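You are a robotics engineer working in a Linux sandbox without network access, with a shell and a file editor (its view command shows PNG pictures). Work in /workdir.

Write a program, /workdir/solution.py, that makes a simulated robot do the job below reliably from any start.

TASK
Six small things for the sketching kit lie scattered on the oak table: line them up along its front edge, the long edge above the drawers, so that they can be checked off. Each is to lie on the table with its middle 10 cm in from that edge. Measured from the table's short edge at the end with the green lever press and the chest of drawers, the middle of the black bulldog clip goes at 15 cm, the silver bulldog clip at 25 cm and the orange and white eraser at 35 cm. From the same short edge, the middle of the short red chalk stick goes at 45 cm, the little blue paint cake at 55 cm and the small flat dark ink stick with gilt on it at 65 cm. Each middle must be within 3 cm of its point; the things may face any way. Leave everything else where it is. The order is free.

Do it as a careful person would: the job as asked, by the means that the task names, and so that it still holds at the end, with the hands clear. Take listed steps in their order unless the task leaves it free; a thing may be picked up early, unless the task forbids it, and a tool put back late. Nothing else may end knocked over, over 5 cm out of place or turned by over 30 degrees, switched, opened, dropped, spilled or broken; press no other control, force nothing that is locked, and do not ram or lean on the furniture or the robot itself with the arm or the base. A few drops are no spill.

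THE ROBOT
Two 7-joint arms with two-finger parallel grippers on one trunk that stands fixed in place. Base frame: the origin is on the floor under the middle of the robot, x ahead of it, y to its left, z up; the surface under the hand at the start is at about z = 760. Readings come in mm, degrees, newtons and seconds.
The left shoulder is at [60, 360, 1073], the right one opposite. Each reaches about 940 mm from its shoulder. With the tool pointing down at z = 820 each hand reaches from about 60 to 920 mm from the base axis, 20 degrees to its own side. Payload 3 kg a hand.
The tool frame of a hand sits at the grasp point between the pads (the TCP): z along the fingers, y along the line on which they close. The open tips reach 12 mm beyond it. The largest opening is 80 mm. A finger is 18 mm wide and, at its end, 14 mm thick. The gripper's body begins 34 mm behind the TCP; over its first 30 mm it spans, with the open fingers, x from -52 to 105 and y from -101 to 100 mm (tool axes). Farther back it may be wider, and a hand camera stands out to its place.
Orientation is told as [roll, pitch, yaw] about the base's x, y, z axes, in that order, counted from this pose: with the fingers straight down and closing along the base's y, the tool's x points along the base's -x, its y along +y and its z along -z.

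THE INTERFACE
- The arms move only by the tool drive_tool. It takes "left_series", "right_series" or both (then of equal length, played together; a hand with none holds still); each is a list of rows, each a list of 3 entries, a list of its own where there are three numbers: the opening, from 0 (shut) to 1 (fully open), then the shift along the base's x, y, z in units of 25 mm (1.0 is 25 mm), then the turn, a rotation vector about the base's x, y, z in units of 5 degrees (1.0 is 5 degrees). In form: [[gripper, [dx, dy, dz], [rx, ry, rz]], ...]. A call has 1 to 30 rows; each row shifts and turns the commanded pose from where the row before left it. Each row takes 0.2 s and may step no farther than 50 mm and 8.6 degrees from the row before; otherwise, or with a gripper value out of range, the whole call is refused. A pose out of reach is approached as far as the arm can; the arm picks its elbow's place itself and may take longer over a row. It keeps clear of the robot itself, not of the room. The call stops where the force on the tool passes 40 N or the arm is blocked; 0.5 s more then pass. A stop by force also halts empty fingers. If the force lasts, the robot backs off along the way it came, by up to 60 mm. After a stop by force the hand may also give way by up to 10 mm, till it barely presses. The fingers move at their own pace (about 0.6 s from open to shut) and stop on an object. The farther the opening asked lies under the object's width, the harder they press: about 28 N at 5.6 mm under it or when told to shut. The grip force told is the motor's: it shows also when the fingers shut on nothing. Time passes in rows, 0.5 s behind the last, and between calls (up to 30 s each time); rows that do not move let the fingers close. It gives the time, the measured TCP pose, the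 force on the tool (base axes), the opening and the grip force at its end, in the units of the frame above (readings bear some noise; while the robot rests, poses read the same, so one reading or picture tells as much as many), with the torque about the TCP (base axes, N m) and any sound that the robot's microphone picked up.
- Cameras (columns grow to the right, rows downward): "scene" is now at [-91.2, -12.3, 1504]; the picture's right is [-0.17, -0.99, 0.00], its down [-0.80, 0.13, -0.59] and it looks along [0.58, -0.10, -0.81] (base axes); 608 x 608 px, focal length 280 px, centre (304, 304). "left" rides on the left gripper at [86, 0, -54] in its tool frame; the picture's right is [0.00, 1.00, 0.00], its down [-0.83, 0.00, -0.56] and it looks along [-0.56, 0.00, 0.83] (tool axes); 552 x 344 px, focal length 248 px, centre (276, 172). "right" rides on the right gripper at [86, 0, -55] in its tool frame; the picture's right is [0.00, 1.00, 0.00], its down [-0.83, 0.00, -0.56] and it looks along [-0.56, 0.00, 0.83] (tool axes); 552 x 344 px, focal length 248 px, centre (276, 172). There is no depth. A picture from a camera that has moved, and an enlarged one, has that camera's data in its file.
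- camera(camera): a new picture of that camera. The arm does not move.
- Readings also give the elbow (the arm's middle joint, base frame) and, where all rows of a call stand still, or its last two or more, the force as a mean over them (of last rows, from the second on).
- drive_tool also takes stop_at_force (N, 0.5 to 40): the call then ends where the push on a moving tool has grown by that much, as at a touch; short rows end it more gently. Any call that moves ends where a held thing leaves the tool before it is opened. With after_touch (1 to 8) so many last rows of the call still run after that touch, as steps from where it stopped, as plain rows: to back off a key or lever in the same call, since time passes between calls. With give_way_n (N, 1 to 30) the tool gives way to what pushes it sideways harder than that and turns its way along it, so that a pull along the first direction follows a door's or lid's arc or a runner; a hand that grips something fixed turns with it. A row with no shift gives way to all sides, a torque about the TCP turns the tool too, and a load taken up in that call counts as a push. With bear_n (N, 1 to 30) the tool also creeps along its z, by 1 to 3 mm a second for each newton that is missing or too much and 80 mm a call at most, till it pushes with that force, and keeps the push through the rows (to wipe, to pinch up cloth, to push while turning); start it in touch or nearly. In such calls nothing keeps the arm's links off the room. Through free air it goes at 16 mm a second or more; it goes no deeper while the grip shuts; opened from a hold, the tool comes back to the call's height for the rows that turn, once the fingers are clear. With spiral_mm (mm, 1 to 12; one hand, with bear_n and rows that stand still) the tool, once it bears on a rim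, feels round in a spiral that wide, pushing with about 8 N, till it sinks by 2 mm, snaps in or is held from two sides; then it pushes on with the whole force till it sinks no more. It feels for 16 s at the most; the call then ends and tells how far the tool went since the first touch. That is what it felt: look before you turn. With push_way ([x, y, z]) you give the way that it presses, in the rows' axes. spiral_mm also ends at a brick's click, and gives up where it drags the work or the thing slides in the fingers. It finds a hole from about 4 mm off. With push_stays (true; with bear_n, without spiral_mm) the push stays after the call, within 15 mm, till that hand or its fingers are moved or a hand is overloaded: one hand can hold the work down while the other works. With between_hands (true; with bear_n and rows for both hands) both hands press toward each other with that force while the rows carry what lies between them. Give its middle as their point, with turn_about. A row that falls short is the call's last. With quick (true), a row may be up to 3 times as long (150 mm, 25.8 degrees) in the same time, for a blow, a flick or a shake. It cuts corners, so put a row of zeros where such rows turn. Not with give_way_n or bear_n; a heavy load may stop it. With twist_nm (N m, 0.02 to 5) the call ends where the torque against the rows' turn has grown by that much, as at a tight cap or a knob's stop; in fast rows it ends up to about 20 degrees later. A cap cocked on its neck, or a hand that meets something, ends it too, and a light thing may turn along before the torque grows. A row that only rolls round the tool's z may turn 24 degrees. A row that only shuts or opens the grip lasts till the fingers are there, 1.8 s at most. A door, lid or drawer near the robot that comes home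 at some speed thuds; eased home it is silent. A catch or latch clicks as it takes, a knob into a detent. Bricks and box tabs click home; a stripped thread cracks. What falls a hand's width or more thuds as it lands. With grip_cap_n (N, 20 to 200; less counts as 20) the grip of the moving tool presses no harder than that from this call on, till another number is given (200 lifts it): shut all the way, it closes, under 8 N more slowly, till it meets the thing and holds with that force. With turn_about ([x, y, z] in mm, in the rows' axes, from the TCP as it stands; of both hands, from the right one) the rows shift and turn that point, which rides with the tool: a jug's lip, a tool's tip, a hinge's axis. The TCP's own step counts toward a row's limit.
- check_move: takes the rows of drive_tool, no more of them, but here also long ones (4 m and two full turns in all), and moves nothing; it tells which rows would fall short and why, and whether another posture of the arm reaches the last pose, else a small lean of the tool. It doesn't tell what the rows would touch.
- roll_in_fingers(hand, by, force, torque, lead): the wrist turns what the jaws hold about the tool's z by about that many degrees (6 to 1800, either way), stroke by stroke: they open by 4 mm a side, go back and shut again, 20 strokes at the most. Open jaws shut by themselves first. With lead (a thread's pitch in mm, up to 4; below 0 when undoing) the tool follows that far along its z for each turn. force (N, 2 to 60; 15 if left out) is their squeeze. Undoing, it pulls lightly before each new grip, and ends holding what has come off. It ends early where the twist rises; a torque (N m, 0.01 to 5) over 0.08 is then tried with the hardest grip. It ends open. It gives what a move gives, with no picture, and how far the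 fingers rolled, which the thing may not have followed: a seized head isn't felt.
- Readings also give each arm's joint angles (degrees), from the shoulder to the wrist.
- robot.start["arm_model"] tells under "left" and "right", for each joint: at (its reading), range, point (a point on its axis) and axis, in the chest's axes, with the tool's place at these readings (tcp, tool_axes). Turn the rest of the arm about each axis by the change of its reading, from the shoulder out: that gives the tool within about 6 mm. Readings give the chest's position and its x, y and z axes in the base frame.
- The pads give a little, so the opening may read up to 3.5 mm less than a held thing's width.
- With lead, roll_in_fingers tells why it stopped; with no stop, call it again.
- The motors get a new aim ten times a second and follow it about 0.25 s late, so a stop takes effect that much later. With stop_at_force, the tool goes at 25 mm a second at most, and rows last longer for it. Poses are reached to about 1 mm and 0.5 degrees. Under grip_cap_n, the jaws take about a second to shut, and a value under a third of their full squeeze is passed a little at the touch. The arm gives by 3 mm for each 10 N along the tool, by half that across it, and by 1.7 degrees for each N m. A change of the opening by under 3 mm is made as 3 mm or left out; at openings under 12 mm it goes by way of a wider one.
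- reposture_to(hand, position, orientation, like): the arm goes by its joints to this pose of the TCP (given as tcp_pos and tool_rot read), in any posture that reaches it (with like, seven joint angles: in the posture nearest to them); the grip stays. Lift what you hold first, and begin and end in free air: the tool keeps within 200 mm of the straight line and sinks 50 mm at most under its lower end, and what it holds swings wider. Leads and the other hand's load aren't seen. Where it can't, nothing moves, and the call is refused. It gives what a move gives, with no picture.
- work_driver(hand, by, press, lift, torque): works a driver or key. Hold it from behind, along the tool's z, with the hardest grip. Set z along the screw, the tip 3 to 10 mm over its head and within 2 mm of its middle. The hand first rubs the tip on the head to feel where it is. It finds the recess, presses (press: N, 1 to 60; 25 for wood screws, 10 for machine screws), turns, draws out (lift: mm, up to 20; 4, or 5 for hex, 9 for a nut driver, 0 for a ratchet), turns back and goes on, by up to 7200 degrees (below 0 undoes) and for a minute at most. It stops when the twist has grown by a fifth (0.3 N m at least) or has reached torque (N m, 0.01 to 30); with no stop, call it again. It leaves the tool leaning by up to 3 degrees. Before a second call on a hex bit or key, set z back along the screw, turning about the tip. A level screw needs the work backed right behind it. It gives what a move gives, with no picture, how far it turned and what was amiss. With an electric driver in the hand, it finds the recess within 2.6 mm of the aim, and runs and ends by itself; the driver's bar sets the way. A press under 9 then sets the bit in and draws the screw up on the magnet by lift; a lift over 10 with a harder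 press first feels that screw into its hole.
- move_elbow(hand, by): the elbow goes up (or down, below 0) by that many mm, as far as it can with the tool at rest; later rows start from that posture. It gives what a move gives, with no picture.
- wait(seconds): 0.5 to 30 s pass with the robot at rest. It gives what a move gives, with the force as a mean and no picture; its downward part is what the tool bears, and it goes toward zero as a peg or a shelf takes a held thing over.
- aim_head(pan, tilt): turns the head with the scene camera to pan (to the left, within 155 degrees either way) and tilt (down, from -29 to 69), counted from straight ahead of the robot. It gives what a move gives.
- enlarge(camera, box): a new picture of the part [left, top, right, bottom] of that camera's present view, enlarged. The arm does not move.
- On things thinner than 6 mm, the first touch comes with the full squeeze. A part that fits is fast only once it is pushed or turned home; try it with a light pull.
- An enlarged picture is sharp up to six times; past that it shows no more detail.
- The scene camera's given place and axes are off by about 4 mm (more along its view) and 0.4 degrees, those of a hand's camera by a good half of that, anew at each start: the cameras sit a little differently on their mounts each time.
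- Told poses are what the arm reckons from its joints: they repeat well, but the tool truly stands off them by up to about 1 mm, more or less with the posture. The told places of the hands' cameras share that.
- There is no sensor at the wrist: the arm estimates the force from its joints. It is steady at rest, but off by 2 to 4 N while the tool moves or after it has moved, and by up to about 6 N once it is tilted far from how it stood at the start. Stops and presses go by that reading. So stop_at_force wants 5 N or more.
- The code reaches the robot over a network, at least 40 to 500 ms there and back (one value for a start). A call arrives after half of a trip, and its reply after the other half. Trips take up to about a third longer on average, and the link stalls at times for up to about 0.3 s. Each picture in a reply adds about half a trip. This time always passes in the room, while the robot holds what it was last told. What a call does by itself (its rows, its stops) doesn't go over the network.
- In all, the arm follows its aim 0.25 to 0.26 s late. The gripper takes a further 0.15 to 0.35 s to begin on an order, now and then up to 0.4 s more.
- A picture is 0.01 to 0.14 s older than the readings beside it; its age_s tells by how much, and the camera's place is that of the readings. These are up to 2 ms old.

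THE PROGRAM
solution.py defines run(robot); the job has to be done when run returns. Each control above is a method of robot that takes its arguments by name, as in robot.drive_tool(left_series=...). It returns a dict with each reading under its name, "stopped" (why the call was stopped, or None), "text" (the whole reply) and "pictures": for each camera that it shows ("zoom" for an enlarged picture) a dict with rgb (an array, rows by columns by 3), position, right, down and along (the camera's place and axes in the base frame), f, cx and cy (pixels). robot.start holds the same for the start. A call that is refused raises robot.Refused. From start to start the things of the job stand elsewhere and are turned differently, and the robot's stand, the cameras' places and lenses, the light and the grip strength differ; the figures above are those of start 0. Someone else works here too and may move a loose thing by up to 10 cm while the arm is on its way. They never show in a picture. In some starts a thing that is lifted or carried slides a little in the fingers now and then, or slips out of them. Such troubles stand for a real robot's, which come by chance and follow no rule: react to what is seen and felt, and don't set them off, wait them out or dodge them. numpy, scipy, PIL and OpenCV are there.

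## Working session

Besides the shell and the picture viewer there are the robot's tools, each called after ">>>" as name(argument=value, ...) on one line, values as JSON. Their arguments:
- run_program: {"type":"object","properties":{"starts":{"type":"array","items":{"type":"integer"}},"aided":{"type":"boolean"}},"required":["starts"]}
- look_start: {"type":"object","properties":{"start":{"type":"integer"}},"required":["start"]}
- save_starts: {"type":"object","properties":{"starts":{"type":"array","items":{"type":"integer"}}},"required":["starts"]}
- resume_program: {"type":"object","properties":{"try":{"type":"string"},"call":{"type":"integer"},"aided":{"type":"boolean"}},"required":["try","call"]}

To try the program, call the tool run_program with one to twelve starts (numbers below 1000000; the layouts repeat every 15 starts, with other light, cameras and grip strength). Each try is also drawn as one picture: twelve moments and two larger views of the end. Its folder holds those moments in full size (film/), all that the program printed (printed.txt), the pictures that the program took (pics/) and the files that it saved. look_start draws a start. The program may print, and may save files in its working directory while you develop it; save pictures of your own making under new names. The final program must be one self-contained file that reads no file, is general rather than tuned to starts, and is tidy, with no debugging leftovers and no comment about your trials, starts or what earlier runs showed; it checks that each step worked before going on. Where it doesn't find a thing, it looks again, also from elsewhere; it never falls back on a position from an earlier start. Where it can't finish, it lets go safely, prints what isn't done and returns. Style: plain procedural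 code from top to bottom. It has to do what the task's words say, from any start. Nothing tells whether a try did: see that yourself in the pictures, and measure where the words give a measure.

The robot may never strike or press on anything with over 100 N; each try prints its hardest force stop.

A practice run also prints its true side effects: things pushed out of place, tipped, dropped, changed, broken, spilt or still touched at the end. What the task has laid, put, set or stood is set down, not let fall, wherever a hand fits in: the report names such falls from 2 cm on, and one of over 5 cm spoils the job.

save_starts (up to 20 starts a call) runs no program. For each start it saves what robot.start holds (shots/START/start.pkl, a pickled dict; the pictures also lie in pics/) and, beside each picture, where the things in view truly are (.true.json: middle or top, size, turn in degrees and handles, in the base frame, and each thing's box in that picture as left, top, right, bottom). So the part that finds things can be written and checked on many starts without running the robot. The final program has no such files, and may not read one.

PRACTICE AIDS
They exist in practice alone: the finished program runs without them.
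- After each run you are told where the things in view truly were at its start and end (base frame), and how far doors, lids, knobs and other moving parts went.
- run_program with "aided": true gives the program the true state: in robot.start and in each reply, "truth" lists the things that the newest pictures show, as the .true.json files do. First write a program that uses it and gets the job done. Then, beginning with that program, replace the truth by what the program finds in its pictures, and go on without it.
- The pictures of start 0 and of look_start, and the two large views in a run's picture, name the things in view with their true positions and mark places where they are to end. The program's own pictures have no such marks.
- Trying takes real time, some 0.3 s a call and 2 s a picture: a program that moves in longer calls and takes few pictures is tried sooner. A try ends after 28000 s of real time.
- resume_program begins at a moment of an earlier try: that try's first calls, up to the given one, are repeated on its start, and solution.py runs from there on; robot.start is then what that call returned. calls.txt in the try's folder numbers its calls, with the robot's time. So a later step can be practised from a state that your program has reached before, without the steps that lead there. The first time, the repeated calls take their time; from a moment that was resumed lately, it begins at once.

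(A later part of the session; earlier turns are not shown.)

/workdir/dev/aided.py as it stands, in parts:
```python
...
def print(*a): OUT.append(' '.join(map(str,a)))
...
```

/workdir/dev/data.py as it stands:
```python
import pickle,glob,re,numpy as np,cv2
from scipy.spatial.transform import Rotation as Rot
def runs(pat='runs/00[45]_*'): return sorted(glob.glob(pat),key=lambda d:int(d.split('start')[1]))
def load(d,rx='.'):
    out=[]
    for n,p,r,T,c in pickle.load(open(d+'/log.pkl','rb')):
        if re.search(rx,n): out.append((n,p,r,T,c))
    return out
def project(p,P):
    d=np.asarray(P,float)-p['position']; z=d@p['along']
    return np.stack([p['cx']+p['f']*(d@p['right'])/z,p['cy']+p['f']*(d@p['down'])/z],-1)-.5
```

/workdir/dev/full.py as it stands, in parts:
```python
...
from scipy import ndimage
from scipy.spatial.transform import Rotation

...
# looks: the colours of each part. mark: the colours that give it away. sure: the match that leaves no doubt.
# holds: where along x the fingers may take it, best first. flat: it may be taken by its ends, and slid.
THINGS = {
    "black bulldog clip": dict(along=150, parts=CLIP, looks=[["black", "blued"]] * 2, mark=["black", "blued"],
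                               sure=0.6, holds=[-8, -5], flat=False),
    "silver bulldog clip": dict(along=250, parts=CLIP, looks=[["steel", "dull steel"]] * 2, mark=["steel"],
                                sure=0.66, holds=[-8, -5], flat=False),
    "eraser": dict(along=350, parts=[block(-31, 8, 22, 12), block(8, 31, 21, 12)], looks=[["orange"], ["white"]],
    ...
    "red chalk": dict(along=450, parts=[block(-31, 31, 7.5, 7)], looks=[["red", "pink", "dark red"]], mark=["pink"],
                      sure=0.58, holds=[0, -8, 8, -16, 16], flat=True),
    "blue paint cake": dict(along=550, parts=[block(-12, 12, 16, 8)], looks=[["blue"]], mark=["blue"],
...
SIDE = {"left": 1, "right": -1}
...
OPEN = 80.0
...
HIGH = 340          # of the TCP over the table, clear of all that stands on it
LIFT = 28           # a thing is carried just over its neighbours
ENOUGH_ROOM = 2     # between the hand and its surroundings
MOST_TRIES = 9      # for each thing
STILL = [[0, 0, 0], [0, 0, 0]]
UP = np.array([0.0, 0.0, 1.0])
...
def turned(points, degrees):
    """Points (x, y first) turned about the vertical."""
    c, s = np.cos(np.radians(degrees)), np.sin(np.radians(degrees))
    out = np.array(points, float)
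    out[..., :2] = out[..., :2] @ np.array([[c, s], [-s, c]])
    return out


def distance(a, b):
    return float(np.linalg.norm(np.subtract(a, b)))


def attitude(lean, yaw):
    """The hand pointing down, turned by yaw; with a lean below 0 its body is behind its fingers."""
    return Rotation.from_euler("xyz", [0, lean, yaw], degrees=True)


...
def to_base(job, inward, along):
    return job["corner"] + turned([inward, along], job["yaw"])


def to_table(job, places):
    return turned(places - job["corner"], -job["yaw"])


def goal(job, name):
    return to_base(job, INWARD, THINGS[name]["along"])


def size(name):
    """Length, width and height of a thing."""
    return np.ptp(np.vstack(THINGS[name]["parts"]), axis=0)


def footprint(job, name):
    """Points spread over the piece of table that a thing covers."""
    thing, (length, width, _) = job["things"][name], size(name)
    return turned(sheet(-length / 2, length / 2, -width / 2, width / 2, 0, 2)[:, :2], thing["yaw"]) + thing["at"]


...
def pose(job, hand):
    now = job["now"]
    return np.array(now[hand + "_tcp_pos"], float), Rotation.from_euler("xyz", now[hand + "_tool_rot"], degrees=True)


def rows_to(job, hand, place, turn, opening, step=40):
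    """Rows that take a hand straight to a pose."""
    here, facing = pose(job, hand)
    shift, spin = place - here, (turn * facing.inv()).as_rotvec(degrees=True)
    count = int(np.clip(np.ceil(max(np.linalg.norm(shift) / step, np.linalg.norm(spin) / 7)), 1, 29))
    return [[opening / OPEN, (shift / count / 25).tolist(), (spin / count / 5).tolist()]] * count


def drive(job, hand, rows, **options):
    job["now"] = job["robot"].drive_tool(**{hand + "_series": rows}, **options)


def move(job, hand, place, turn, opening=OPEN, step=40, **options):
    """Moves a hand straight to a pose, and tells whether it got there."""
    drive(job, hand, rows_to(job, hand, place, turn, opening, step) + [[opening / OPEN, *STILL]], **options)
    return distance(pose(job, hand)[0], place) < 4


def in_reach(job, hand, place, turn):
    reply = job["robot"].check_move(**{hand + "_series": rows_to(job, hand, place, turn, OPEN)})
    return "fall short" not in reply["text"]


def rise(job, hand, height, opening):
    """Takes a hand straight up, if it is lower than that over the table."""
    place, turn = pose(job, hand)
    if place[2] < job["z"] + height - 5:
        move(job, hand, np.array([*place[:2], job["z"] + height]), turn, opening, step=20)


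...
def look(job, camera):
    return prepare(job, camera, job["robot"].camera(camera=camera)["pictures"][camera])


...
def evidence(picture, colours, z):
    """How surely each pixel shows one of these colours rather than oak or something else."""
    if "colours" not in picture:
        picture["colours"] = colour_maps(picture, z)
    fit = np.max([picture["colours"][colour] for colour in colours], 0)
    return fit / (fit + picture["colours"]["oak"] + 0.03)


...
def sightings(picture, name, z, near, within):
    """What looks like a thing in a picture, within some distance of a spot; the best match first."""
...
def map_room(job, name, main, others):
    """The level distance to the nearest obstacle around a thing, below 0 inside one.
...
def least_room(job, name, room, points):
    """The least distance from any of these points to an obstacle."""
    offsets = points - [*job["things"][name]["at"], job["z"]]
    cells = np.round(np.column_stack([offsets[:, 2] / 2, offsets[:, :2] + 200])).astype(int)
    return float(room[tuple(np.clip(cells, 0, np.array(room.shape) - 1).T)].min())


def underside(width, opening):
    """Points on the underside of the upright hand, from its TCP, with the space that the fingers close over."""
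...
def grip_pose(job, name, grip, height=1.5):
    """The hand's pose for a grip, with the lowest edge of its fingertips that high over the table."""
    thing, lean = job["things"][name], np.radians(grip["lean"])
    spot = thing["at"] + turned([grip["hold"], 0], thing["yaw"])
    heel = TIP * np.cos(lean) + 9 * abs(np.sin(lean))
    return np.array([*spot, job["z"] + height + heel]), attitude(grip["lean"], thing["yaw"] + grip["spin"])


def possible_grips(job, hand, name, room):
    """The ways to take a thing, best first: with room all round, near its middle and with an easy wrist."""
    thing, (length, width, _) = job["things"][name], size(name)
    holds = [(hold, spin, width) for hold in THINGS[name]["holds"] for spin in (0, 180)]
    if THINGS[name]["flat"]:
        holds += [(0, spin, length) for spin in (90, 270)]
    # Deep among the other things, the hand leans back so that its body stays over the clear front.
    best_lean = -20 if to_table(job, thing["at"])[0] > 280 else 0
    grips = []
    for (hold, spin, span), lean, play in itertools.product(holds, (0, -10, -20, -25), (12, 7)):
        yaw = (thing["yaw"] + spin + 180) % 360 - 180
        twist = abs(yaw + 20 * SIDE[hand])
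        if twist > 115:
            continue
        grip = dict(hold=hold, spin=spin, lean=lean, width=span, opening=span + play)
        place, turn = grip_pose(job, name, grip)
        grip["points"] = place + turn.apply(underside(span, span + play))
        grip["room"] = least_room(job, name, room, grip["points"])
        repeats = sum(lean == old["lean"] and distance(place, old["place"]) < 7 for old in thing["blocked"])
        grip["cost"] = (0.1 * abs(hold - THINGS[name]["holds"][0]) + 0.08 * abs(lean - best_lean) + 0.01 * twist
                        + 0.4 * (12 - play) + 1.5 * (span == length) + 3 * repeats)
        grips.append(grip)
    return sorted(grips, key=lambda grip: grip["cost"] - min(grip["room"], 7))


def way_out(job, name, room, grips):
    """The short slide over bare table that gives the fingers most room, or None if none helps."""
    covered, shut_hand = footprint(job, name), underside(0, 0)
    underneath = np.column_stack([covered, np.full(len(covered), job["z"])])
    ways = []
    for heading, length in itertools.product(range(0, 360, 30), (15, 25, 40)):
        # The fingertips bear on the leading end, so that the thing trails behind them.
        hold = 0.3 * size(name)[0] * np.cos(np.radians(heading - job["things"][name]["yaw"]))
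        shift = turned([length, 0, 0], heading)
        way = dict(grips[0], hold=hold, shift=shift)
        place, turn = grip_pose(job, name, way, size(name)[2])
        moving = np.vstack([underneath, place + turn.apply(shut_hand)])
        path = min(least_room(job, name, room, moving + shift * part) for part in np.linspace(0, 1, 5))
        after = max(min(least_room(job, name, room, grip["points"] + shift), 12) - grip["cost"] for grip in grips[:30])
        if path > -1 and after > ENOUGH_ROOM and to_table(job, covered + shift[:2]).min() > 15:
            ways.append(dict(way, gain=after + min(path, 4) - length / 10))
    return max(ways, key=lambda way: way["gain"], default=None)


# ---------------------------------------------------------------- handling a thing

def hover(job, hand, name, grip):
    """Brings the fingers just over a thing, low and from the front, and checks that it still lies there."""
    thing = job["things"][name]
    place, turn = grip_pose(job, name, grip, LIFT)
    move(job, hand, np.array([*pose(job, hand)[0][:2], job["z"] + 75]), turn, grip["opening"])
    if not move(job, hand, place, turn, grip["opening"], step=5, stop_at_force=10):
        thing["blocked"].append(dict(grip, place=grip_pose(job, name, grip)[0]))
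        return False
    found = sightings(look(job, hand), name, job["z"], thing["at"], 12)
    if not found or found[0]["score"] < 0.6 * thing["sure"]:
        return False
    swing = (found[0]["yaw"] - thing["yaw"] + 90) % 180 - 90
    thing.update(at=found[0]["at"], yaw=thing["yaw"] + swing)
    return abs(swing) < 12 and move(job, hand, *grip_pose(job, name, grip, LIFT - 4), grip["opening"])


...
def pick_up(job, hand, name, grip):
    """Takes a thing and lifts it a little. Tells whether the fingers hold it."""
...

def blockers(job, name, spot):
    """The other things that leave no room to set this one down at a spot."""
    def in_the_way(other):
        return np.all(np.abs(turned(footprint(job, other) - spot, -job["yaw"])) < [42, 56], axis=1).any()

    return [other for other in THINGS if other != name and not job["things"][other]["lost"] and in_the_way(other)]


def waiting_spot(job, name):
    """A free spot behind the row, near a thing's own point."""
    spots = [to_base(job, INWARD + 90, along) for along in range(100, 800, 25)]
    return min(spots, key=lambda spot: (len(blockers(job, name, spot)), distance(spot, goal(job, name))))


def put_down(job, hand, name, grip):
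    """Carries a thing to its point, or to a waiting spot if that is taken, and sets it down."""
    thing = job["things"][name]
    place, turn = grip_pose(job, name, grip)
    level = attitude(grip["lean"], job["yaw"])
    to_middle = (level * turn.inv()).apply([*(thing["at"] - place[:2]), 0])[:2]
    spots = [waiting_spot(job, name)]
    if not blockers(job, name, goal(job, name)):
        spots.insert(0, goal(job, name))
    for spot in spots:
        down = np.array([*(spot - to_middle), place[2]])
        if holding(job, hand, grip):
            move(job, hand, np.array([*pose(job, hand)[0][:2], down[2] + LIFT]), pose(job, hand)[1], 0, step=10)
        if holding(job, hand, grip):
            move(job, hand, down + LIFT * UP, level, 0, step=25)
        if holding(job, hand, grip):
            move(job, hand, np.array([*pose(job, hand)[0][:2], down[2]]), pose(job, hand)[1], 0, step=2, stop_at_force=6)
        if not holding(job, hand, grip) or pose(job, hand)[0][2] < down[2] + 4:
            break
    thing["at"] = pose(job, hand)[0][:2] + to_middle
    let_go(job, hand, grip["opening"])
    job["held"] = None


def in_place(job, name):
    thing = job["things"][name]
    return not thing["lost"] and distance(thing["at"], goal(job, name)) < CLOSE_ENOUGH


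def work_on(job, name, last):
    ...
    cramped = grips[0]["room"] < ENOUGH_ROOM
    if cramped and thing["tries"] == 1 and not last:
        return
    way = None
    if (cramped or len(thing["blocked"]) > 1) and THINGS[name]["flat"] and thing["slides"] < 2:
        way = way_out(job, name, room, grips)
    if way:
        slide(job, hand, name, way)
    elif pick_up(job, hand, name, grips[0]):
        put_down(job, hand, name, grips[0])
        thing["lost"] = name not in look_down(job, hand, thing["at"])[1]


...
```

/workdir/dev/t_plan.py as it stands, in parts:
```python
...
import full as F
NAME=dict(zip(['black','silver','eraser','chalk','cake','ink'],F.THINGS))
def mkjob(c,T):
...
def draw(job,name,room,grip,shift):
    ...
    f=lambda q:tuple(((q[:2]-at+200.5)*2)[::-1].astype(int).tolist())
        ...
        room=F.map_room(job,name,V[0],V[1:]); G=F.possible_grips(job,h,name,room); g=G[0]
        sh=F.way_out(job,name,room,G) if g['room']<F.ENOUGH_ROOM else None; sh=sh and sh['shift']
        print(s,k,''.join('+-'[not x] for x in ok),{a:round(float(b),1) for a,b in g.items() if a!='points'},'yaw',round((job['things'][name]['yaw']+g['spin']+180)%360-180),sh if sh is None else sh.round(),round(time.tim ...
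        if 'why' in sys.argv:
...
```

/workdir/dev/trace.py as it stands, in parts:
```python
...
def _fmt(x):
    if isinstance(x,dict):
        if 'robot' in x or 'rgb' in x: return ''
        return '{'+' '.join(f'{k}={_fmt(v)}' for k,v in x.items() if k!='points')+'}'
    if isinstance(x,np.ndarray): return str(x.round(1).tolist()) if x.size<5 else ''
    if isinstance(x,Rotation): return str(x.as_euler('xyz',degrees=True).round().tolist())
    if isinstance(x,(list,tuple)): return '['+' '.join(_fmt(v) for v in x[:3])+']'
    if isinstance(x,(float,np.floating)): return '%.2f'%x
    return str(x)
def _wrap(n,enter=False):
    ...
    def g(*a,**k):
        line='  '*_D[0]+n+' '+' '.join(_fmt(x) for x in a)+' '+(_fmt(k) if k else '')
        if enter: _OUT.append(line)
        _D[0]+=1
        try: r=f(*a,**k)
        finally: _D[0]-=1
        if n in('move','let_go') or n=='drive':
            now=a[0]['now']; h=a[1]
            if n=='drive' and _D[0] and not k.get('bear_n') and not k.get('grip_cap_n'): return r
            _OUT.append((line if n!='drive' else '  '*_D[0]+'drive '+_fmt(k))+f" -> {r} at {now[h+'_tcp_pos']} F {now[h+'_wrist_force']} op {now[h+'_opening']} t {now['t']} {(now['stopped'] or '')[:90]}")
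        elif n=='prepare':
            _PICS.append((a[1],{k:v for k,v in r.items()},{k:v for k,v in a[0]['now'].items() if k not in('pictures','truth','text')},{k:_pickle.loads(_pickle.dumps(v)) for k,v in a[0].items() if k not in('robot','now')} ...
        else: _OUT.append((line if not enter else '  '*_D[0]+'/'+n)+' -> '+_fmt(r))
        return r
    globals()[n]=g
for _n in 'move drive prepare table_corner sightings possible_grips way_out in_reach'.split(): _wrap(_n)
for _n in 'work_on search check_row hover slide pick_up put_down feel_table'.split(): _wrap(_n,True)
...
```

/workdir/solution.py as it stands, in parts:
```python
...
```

View /workdir/view/t.png

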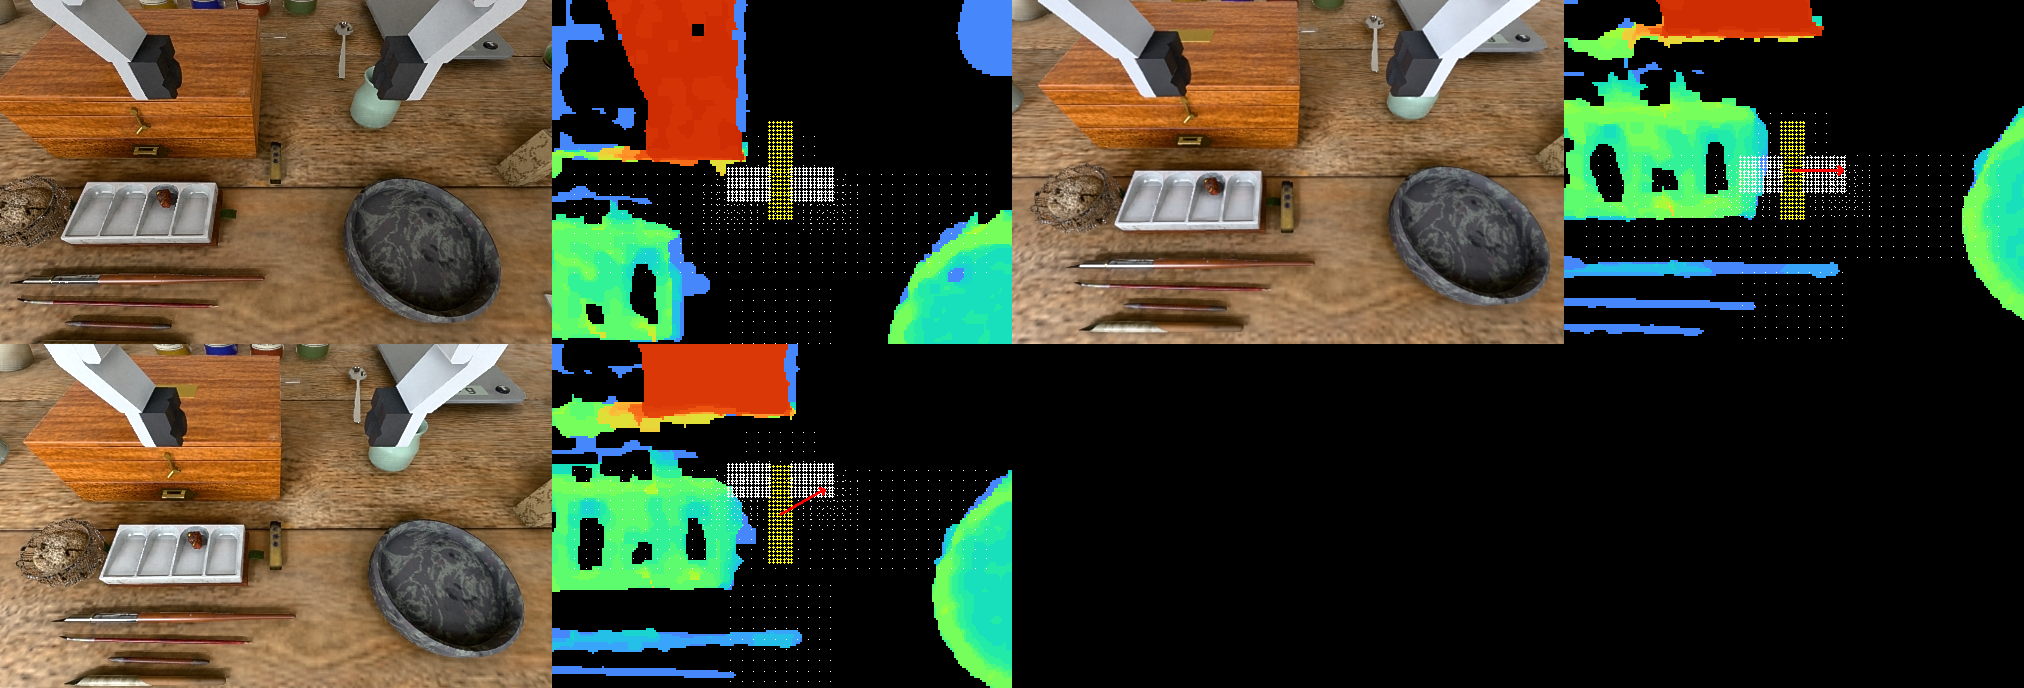

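```bash
cd /workdir && cp dev/full.py dev/full_v1.py && python3 - <<'E'
s=open('dev/full.py').read()
def rep(a,b,n=1):
    global s
    assert s.count(a)==n,(s.count(a),a)
    s=s.replace(a,b)
def between(a,b,new):
    global s
    i=s.index(a); j=s.index(b,i); s=s[:i]+new+s[j:]

rep('''# holds: where along x the fingers may take it, best first. flat: it may be taken by its ends, and slid.
''','''# holds: where along x the fingers may close across it, best first. flat: it may be taken by its ends, and slid.
# The chalk is too thin for the jaws to close gently across it, so it is only taken by its ends.
''')
rep('''sure=0.58, holds=[0, -8, 8, -16, 16], flat=True''','''sure=0.58, holds=[], flat=True''')
rep('''LIFT = 28           # a thing is carried just over its neighbours
''','''HOVER = 28          # of the fingertips over the table, clear of the low things
CARRY = 8           # of a carried thing over whatever lies under it
CLUTTERED = 280     # from this far inward, other things lie about
SQUEEZE = 20        # newtons
''')
rep('''    spot = thing["at"] + turned([grip["hold"], 0], thing["yaw"])
''','''    spot = thing["at"] + turned(grip["hold"], thing["yaw"])
''')
between('def possible_grips','def way_out','''def twist(job, hand, name, spin):
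    """How far from its easiest turn the wrist is, with the hand turned by spin against a thing."""
    return abs((job["things"][name]["yaw"] + spin + 20 * SIDE[hand] + 180) % 360 - 180)


def repeats(job, name, grip):
    """How often the hand was blocked in about this pose."""
    place = grip_pose(job, name, grip)[0]
    return sum(grip["lean"] == lean and distance(place, old) < 7 for old, lean in job["things"][name]["blocked"])


def possible_grips(job, hand, name, room):
    """The ways to take a thing, best first: with room all round, near its middle and with an easy wrist."""
    across, (length, width, _) = THINGS[name]["holds"], size(name)
    holds = [(hold, spin, width, 0.1 * abs(hold - across[0])) for hold in across for spin in (0, 180)]
    if THINGS[name]["flat"]:
        holds += [(0, spin, length, 1.5) for spin in (90, 270)]
    # Deep among the other things, the hand leans back so that its body stays over the clear front.
    best_lean = -20 if to_table(job, job["things"][name]["at"])[0] > CLUTTERED else 0
    grips = []
    for (hold, spin, span, cost), lean, play in itertools.product(holds, (0, -10, -20, -25), (12, 7)):
        if twist(job, hand, name, spin) < 115:
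            grip = dict(hold=[hold, 0], spin=spin, lean=lean, width=span, opening=span + play)
            place, turn = grip_pose(job, name, grip)
            grip["points"] = place + turn.apply(underside(span, span + play))
            grip["room"] = least_room(job, name, room, grip["points"])
            grip["cost"] = (cost + 0.08 * abs(lean - best_lean) + 0.01 * twist(job, hand, name, spin)
                            + 0.4 * (12 - play) + 3 * repeats(job, name, grip))
            grips.append(grip)
    return sorted(grips, key=lambda grip: grip["cost"] - min(grip["room"], 7))


''')
between('def way_out','# ---------------------------------------------------------------- handling','''def way_out(job, hand, name, room, grips):
    """The short slide over bare table that gives the fingers most room, or None if none helps."""
    covered, shut_hand, (length, _, height) = footprint(job, name), underside(0, 0), size(name)
    underneath = np.column_stack([covered, np.full(len(covered), job["z"])])
    spin = min((0, 180), key=lambda spin: twist(job, hand, name, spin))
    ways = []
    for heading, far, lean in itertools.product(range(0, 360, 30), (15, 25, 40), (0, -20)):
        # The fingertips bear on the leading side: the thing trails, and they keep off what it is leaving.
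        hold = turned([1, 0], heading - job["things"][name]["yaw"]) * [0.2 * length, 8]
        shift = turned([far, 0, 0], heading)
        way = dict(hold=hold, spin=spin, lean=lean, opening=20, shift=shift)
        place, turn = grip_pose(job, name, way, height)
        moving = np.vstack([underneath, place + turn.apply(shut_hand)])
        path = [least_room(job, name, room, moving + shift * part) for part in np.linspace(0, 1, 6)]
        after = max(min(least_room(job, name, room, grip["points"] + shift), 12) - grip["cost"] for grip in grips[:30])
        clear = path[0] > -5 and min(path) > min(path[0], 0) - 1 and to_table(job, covered + shift[:2]).min() > 15
        if clear and after > ENOUGH_ROOM:
            ways.append(dict(way, gain=after + 2 * min(*path, 4) - far / 10 - 6 * repeats(job, name, way)))
    ways.sort(key=lambda way: -way["gain"])
    return next((way for way in ways if in_reach(job, hand, *grip_pose(job, name, way, height))), None)


def route(job, name, start, end):
    """A low way to carry a thing, round the others or over them: points with the lift that each needs."""
    others = [other for other in THINGS if other != name and not job["things"][other]["lost"]]
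    covered = [(cKDTree(footprint(job, other)), size(other)[2]) for other in others]
    routes = []
    for via in [(start + end) / 2] + [to_base(job, u, v) for u in (100, 150, 200, 250) for v in range(50, 850, 50)]:
        legs = np.cumsum([0, distance(start, via), distance(via, end)])
        stations = np.linspace(0, legs[-1], 28)
        points = np.column_stack([np.interp(stations, legs, axis) for axis in np.transpose([start, via, end])])
        under = [height * (tree.query(points)[0] < 50) for tree, height in covered]
        under = ndimage.maximum_filter1d(np.max([*under, 20 * (to_table(job, points)[:, 0] > CLUTTERED)], 0), 3)
        routes.append((legs[-1] * np.mean(1 + under / 4), np.column_stack([points, CARRY + under])))
    return min(routes, key=lambda option: option[0])[1]


''')
rep('from scipy.spatial.transform','from scipy.spatial import cKDTree\nfrom scipy.spatial.transform')
between('def hover','def blockers','''def note_block(job, name, grip):
    job["things"][name]["blocked"].append((grip_pose(job, name, grip)[0], grip["lean"]))


def hover(job, hand, name, grip):
    """Brings the fingers just over a thing, low and from the front, and checks that it still lies there."""
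    thing = job["things"][name]
    place, turn = grip_pose(job, name, grip, HOVER)
    move(job, hand, np.array([*pose(job, hand)[0][:2], job["z"] + 75]), turn, grip["opening"])
    if not move(job, hand, place, turn, grip["opening"], step=5, stop_at_force=10):
        note_block(job, name, grip)
        return False
    found = sightings(look(job, hand), name, job["z"], thing["at"], 12)
    if not found or found[0]["score"] < 0.6 * thing["sure"]:
        return False
    swing = (found[0]["yaw"] - thing["yaw"] + 90) % 180 - 90
    thing.update(at=found[0]["at"], yaw=thing["yaw"] + swing)
    return abs(swing) < 12 and move(job, hand, *grip_pose(job, name, grip, HOVER - 4), grip["opening"])


def holding(job, hand, least, most=OPEN):
    """Whether the fingers still stand on something between these widths."""
    now = job["now"]
    return least < now[hand + "_opening"] < most and "left the tool" not in (now["stopped"] or "")


def let_go(job, hand, opening):
    drive(job, hand, [[opening / OPEN, *STILL]])
    job["held"] = None
    rise(job, hand, 75, opening)


def slide(job, hand, name, way):
    """Slides a thing over the table under the shut fingertips."""
    thing, shift = job["things"][name], way["shift"]
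    if hover(job, hand, name, way):
        drive(job, hand, [[0, *STILL]], grip_cap_n=SQUEEZE)
        on_top, turn = grip_pose(job, name, way, size(name)[2])
        move(job, hand, on_top + 5 * UP, turn, 0, step=2, stop_at_force=6)
        if not job["now"]["stopped"]:
            move(job, hand, on_top - 5 * UP, turn, 0, step=0.75, stop_at_force=5)
        if job["now"]["stopped"] and abs(pose(job, hand)[0][2] - on_top[2]) < 3:
            drive(job, hand, [[0, *STILL]] * 2 + rows_to(job, hand, pose(job, hand)[0] + shift, turn, 0, 2.5), bear_n=5)
            thing["at"] = thing["at"] + shift[:2]
            thing["slides"] += 1
        else:
            note_block(job, name, way)
    rise(job, hand, 75, 0)


def take(job, hand, name, grip):
    """Closes the fingers on a thing where it lies. Tells whether they hold it."""
    if hover(job, hand, name, grip):
        place, turn = grip_pose(job, name, grip)
        move(job, hand, place, turn, grip["opening"], step=2, stop_at_force=6)
        if pose(job, hand)[0][2] < place[2] + 2.5:
            drive(job, hand, [[0, *STILL]], grip_cap_n=SQUEEZE)
            if holding(job, hand, 3, grip["width"] + 4):
                job["held"] = hand
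                return True
        note_block(job, name, grip)
    let_go(job, hand, grip["opening"])
    return False


''')
between('def put_down','def in_place','''def carry(job, hand, points, turn):
    """Takes the shut hand up to the first point and on through the others, turning it on the way."""
    here, facing = pose(job, hand)
    spin = (turn * facing.inv()).as_rotvec(degrees=True) / (len(points) - 1)
    up, *shifts = np.diff([here, *points], axis=0)
    rows = [[0, (up / 50).tolist(), [0, 0, 0]]] * 2 + [[0, (shift / 25).tolist(), (spin / 5).tolist()] for shift in shifts]
    drive(job, hand, rows + [[0, *STILL]])


def put_down(job, hand, name, grip):
    """Carries the held thing to its point, or to a waiting spot if that is taken, and sets it down."""
    thing, gap = job["things"][name], job["now"][hand + "_opening"] - 2
    place, turn = grip_pose(job, name, grip)
    level = attitude(grip["lean"], job["yaw"])
    to_middle = (level * turn.inv()).apply([*(thing["at"] - place[:2]), 0])[:2]
    spots = [waiting_spot(job, name)]
    if not blockers(job, name, goal(job, name)):
        spots.insert(0, goal(job, name))
    for spot in spots:
        carry(job, hand, route(job, name, pose(job, hand)[0][:2], spot - to_middle) + place[2] * UP, level)
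        if holding(job, hand, gap):
            here, facing = pose(job, hand)
            move(job, hand, np.array([*here[:2], place[2]]), facing, 0, step=2, stop_at_force=6)
        if not holding(job, hand, gap) or pose(job, hand)[0][2] < place[2] + 4:
            break
    thing["at"] = pose(job, hand)[0][:2] + to_middle
    let_go(job, hand, grip["opening"])


''')
rep('way_out(job, name, room, grips)\n    if way','way_out(job, hand, name, room, grips)\n    if way')
rep('elif pick_up(','elif take(')
open('dev/full.py','w').write(s)

t=open('dev/trace.py').read()
t=t.replace("op {now[h+'_opening']} t","op {now[h+'_opening']}/{now[h+'_grip_force']} t").replace('pick_up','take').replace("'move drive","'carry route move drive").replace("('move','let_go')","('move','carry')")
t=t.replace("if x.size<5 else ''","if x.size<5 else (str(x[[0,13,-1],:2].round().tolist())+' z'+''.join('%d,'%(v%760) for v in x[::2,2]) if x.shape==(28,3) else '')")
open('dev/trace.py','w').write(t)
p=open('dev/t_plan.py').read()
p=p.replace("sh=F.way_out(job,name,room,G) if g['room']<F.ENOUGH_ROOM else None; sh=sh and sh['shift']","w=F.way_out(job,h,name,room,G) if g['room']<F.ENOUGH_ROOM else None; sh=w and w['shift']; w and print('   ',w)").replace("round(float(b),1)","np.round(b,1).tolist()").replace("NAME=dict","F.in_reach=lambda *a:True\nNAME=dict")
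open('dev/t_plan.py','w').write(p)
E
python3 dev/t_plan.py chalk 2:ink 6:ink 0:ink 2>&1 | cut -c1-220
cat > dev/t_run.py <<'E'
import sys,pickle; sys.path.insert(0,'dev')
import numpy as np, cv2, full as F
from t_plan import draw,NAME
# t_run.py run thing i [i...]: replan from a traced run's pictures i,i+1,i+2
L=pickle.load(open(sys.argv[1]+'/pics.pkl','rb')); name=NAME[sys.argv[2]]; ims=[]
for i in map(int,sys.argv[3:]):
    h,_,now,job=L[i+2]; job['now']=now; V=[L[j][1] for j in (i,i+1,i+2)]; job['things'][name]['blocked']=[]
    F.evidence(V[0],['oak'],job['z']); room=F.map_room(job,name,V[0],V[1:]); G=F.possible_grips(job,h,name,room); g=G[0]
    w=F.way_out(job,h,name,room,G) if g['room']<F.ENOUGH_ROOM else None
    print(i,{a:np.round(b,1).tolist() for a,b in g.items() if a!='points'},w and {a:np.round(b,1).tolist() for a,b in w.items()})
    ims.append(np.hstack([V[0]['rgb'][::-1,::-1,::-1],draw(job,name,room,g,w and w['shift'])]))
cv2.imwrite('view/t.png',np.vstack(ims))
E
python3 dev/t_run.py runs/007_start17 ink 30 43 47
```

```text
0 chalk ++ {'hold': [0, 0], 'spin': 90, 'lean': 0, 'width': 62.0, 'opening': 74.0, 'room': 30.0, 'cost': 1.7} yaw -2 None 1.9
0 ink + {'hold': [12, 0], 'spin': 180, 'lean': -25, 'width': 11.0, 'opening': 23.0, 'room': 2.0, 'cost': 1.8} yaw 0 None 1.6
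1 chalk +++ {'hold': [0, 0], 'spin': 90, 'lean': 0, 'width': 62.0, 'opening': 74.0, 'room': 30.0, 'cost': 1.7} yaw -2 None 2.5
2 chalk ++ {'hold': [0, 0], 'spin': 90, 'lean': 0, 'width': 62.0, 'opening': 74.0, 'room': 30.0, 'cost': 1.7} yaw -2 None 1.9
    {'hold': array([5.87830464e-16, 8.00000000e+00]), 'spin': 180, 'lean': 0, 'opening': 20, 'shift': array([-4.5924255e-15, -2.5000000e+01,  0.0000000e+00]), 'gain': np.float64(16.5)}
2 ink + {'hold': [6, 0], 'spin': 180, 'lean': -20, 'width': 11.0, 'opening': 23.0, 'room': -9.6, 'cost': 0.8} yaw 0 [ -0. -25.   0.] 2.2
3 chalk --+ {'hold': [0, 0], 'spin': 90, 'lean': 0, 'width': 62.0, 'opening': 74.0, 'room': 30.0, 'cost': 1.7} yaw 0 None 2.3
4 chalk +++ {'hold': [0, 0], 'spin': 90, 'lean': 0, 'width': 62.0, 'opening': 74.0, 'room': 30.0, 'cost': 1.7} yaw 2 None 2.2
5 chalk -++ {'hold': [0, 0], 'spin': 90, 'lean': 0, 'width': 62.0, 'opening': 74.0, 'room': 30.0, 'cost': 1.7} yaw 0 None 2.6
6 chalk +++ {'hold': [0, 0], 'spin': 90, 'lean': 0, 'width': 62.0, 'opening': 74.0, 'room': 23.4, 'cost': 1.7} yaw -2 None 2.4
    {'hold': array([-4.8       ,  6.92820323]), 'spin': 180, 'lean': -20, 'opening': 20, 'shift': array([ 12.5       , -21.65063509,   0.        ]), 'gain': np.float64(16.3)}
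6 ink + {'hold': [-12, 0], 'spin': 180, 'lean': -25, 'width': 11.0, 'opening': 23.0, 'room': -3.0, 'cost': 1.8} yaw 0 [ 13. -22.   0.] 2.0
7 chalk +++ {'hold': [0, 0], 'spin': 90, 'lean': 0, 'width': 62.0, 'opening': 74.0, 'room': 30.0, 'cost': 1.7} yaw 2 None 2.3
8 chalk --+ {'hold': [0, 0], 'spin': 90, 'lean': 0, 'width': 62.0, 'opening': 74.0, 'room': 30.0, 'cost': 1.7} yaw 2 None 2.2
9 chalk ++ {'hold': [0, 0], 'spin': 90, 'lean': 0, 'width': 62.0, 'opening': 74.0, 'room': 30.0, 'cost': 1.7} yaw -2 None 1.9
10 chalk +++ {'hold': [0, 0], 'spin': 90, 'lean': 0, 'width': 62.0, 'opening': 74.0, 'room': 30.0, 'cost': 1.7} yaw 2 None 2.3
11 chalk +++ {'hold': [0, 0], 'spin': 90, 'lean': 0, 'width': 62.0, 'opening': 74.0, 'room': 30.0, 'cost': 1.7} yaw 0 None 2.2
12 chalk ++ {'hold': [0, 0], 'spin': 90, 'lean': 0, 'width': 62.0, 'opening': 74.0, 'room': 30.0, 'cost': 1.7} yaw 2 None 2.1
30 {'hold': [6, 0], 'spin': 180, 'lean': -20, 'width': 11.0, 'opening': 23.0, 'room': -9.0, 'cost': 0.8} {'hold': [0.0, 8.0], 'spin': 180, 'lean': 0, 'opening': 20, 'shift': [-0.0, -25.0, 0.0], 'gain': 16.7}
43 {'hold': [6, 0], 'spin': 180, 'lean': -20, 'width': 11.0, 'opening': 23.0, 'room': -8.6, 'cost': 0.8} {'hold': [0.0, 8.0], 'spin': 180, 'lean': 0, 'opening': 20, 'shift': [-0.0, -25.0, 0.0], 'gain': 17.3}
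47 {'hold': [6, 0], 'spin': 180, 'lean': -20, 'width': 11.0, 'opening': 23.0, 'room': -8.4, 'cost': 0.8} {'hold': [0.0, 8.0], 'spin': 180, 'lean': 0, 'opening': 20, 'shift': [-0.0, -25.0, 0.0], 'gain': 16.5}
```

```bash
cd /workdir && python3 - <<'E'
s=open('dev/full.py').read()
s=s.replace('''for heading, far, lean in itertools.product(range(0, 360, 30), (15, 25, 40), (0, -20)):''','''for heading, far in itertools.product(range(0, 360, 30), (15, 25, 40)):''').replace('spin=spin, lean=lean, opening=20','spin=spin, lean=grips[0]["lean"], opening=20')
open('dev/full.py','w').write(s)
E
cat dev/full.py dev/trace.py > solution.py; python3 -c "import solution"
```

```text
(no output)
```

>>> run_program(starts=[15,17])

```text
start 15: the program ran to its end; ended at 316 s after 165 calls; force stops 0; side effects: none; picture: runs/011_start15/film.png
truly, at the start (base frame, mm): bulldog clip middle [527.0, -161.0, 765.0], turned -137.0 degrees; oak table front strip top [525.0, 400.0, 760.0], turned -90.0 degrees; bulldog clip middle [607.0, -361.0, 765.0], turned -133.0 degrees; eraser middle [562.0, 102.0, 766.0], turned -90.0 degrees; red chalk middle [595.0, 118.0, 764.0], turned -90.0 degrees; cobalt blue cake middle [619.0, 257.0, 764.0], turned -47.0 degrees; gilt ink stick middle [884.0, 274.0, 764.0], turned -90.0 degrees; embosser lever middle [767.0, -260.0, 969.0], turned to -0.0 degrees (shut 0.0, open 50.0); bulldog clip jaw middle [609.0, -358.0, 771.0], turned to -0.0 degrees (shut 0.0, open 32.0); blotted card middle [708.0, -290.0, 761.0], turned -87.0 degrees; embossing die middle [832.0, -260.0, 817.0], slid to 0.0 (shut 0.0, open 12.0); bulldog clip jaw middle [530.0, -159.0, 771.0], turned to -0.0 degrees (shut 0.0, open 32.0);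 quill pen middle [734.0, 389.0, 763.0], turned -91.0 degrees; brown pencil stub middle [746.0, 383.0, 762.0], turned -92.0 degrees; fine red brush middle [759.0, 389.0, 761.0], turned -91.0 degrees; dip pen middle [775.0, 378.0, 764.0], turned -90.0 degrees
truly, at the end (base frame, mm): bulldog clip middle [499.0, -251.0, 765.0], turned 179.0 degrees; oak table front strip top [525.0, 400.0, 760.0], turned -90.0 degrees; bulldog clip middle [496.0, -150.0, 765.0], turned 180.0 degrees; eraser middle [502.0, -51.0, 766.0], turned -90.0 degrees; red chalk middle [500.0, 50.0, 764.0], turned -92.0 degrees; cobalt blue cake middle [503.0, 148.0, 764.0], turned 0.0 degrees; gilt ink stick middle [501.0, 250.0, 764.0], turned -91.0 degrees; bulldog clip jaw middle [502.0, -251.0, 771.0], turned to -0.0 degrees (shut 0.0, open 32.0); bulldog clip jaw middle [499.0, -150.0, 771.0], turned to -0.0 degrees (shut 0.0, open 32.0); embosser lever middle [767.0, -260.0, 969.0], turned to -0.0 degrees (shut 0.0, open 50.0)
truly, parts that move: embosser lever turns from 0 (shut) to 50 (open) degrees: -0 at the start, -0 to -0 on the way, -0 at the end; bulldog clip jaw turns from 0 (shut) to 32 (open) degrees: -0 at the start, -0 to -0 on the way, -0 at the end; embossing die slides from 0 (shut) to 12 (open) mm: 0 at the start, 0 to 0 on the way, 0 at the end; bulldog clip jaw turns from 0 (shut) to 32 (open) degrees: -0 at the start, -0 to -0 on the way, -0 at the end; supply drawer slides from 0 (shut) to 320 (open) mm: 0 at the start, 0 to 0 on the way, 0 at the end; bulldog clip jaw turns from 0 (shut) to 32 (open) degrees: -0 at the start, -0 to -0 on the way, -0 at the end; bulldog clip jaw turns from 0 (shut) to 32 (open) degrees: -0 at the start, -0 to -0 on the way,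 -0 at the end; bulldog clip jaw turns from 0 (shut) to 32 (open) degrees: -0 at the start, -0 to -0 on the way, -0 at the end
z 760.4 corner [397.6, -400.4] -0.40 {left=0.00 right=0.38} tries [1, 1, 1, 1, 1, 2] slides [0, 0, 0, 0, 0, 1] blocked [0, 0, 0, 0, 0, 0]
All six things are lined up.

start 17: the program ran to its end; ended at 306 s after 167 calls; force stops 0; side effects: none; picture: runs/011_start17/film.png
truly, at the start (base frame, mm): bulldog clip middle [519.0, -191.0, 765.0], turned -45.0 degrees; oak table front strip top [525.0, 350.0, 760.0], turned -90.0 degrees; bulldog clip middle [605.0, -274.0, 765.0], turned 171.0 degrees; eraser middle [636.0, 42.0, 766.0], turned -90.0 degrees; red chalk middle [477.0, 113.0, 764.0], turned -90.0 degrees; cobalt blue cake middle [551.0, 185.0, 764.0], turned 64.0 degrees; gilt ink stick middle [824.0, 253.0, 764.0], turned -90.0 degrees; bulldog clip jaw middle [517.0, -188.0, 771.0], turned to -0.0 degrees (shut 0.0, open 32.0); bulldog clip jaw middle [608.0, -274.0, 771.0], turned to -0.0 degrees (shut 0.0, open 32.0); blotted card middle [708.0, -340.0, 761.0], turned -87.0 degrees; quill pen middle [734.0, 339.0, 763.0], turned -91.0 degrees; brown pencil stub middle [746.0, 333.0, 762.0], turned -92.0 degrees; trial card middle [715.0, -35.0, 761.0], turned -94.0 degrees; fine red brush middle [759.0, 339.0, 761.0], turned -91.0 degrees; slate inkstone middle [800.0, 115.0, 770.0], turned -90.0 degrees; dip pen middle [775.0, 328.0, 764.0], turned -90.0 degrees
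truly, at the end (base frame, mm): bulldog clip middle [501.0, -297.0, 765.0], turned 0.0 degrees; oak table front strip top [525.0, 350.0, 760.0], turned -90.0 degrees; bulldog clip middle [496.0, -197.0, 765.0], turned 180.0 degrees; eraser middle [497.0, -97.0, 766.0], turned 0.0 degrees; red chalk middle [495.0, 2.0, 764.0], turned -88.0 degrees; cobalt blue cake middle [501.0, 104.0, 764.0], turned 0.0 degrees; gilt ink stick middle [497.0, 203.0, 764.0], turned -90.0 degrees; bulldog clip jaw middle [498.0, -297.0, 771.0], turned to -0.0 degrees (shut 0.0, open 32.0); bulldog clip jaw middle [499.0, -197.0, 771.0], turned to -0.0 degrees (shut 0.0, open 32.0); embosser lever middle [767.0, -310.0, 969.0], turned to -0.0 degrees (shut 0.0, open 50.0)
truly, parts that move: bulldog clip jaw turns from 0 (shut) to 32 (open) degrees: -0 at the start, -0 to -0 on the way, -0 at the end; bulldog clip jaw turns from 0 (shut) to 32 (open) degrees: -0 at the start, -0 to -0 on the way, -0 at the end; embossing die slides from 0 (shut) to 12 (open) mm: 0 at the start, 0 to 0 on the way, 0 at the end; supply drawer slides from 0 (shut) to 320 (open) mm: 0 at the start, 0 to 0 on the way, 0 at the end; embosser lever turns from 0 (shut) to 50 (open) degrees: -0 at the start, -0 to -0 on the way, -0 at the end; bulldog clip jaw turns from 0 (shut) to 32 (open) degrees: -0 at the start, -0 to -0 on the way, -0 at the end; right ribbon tab turns from 0 (shut) to 50 (open) degrees: -1 at the start, -1.6 to -1 on the way, -1.6 at the end; bulldog clip jaw turns from 0 (shut) to 32 (open) degrees: -0 at the start, -0 to -0 on the way, -0 at the end
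z 759.8 corner [399.7, -447.5] 0.00 {left=0.00 right=1.88} tries [1, 1, 1, 1, 1, 2] slides [0, 0, 0, 0, 0, 1] blocked [0, 0, 0, 0, 0, 0]
All six things are lined up.
```

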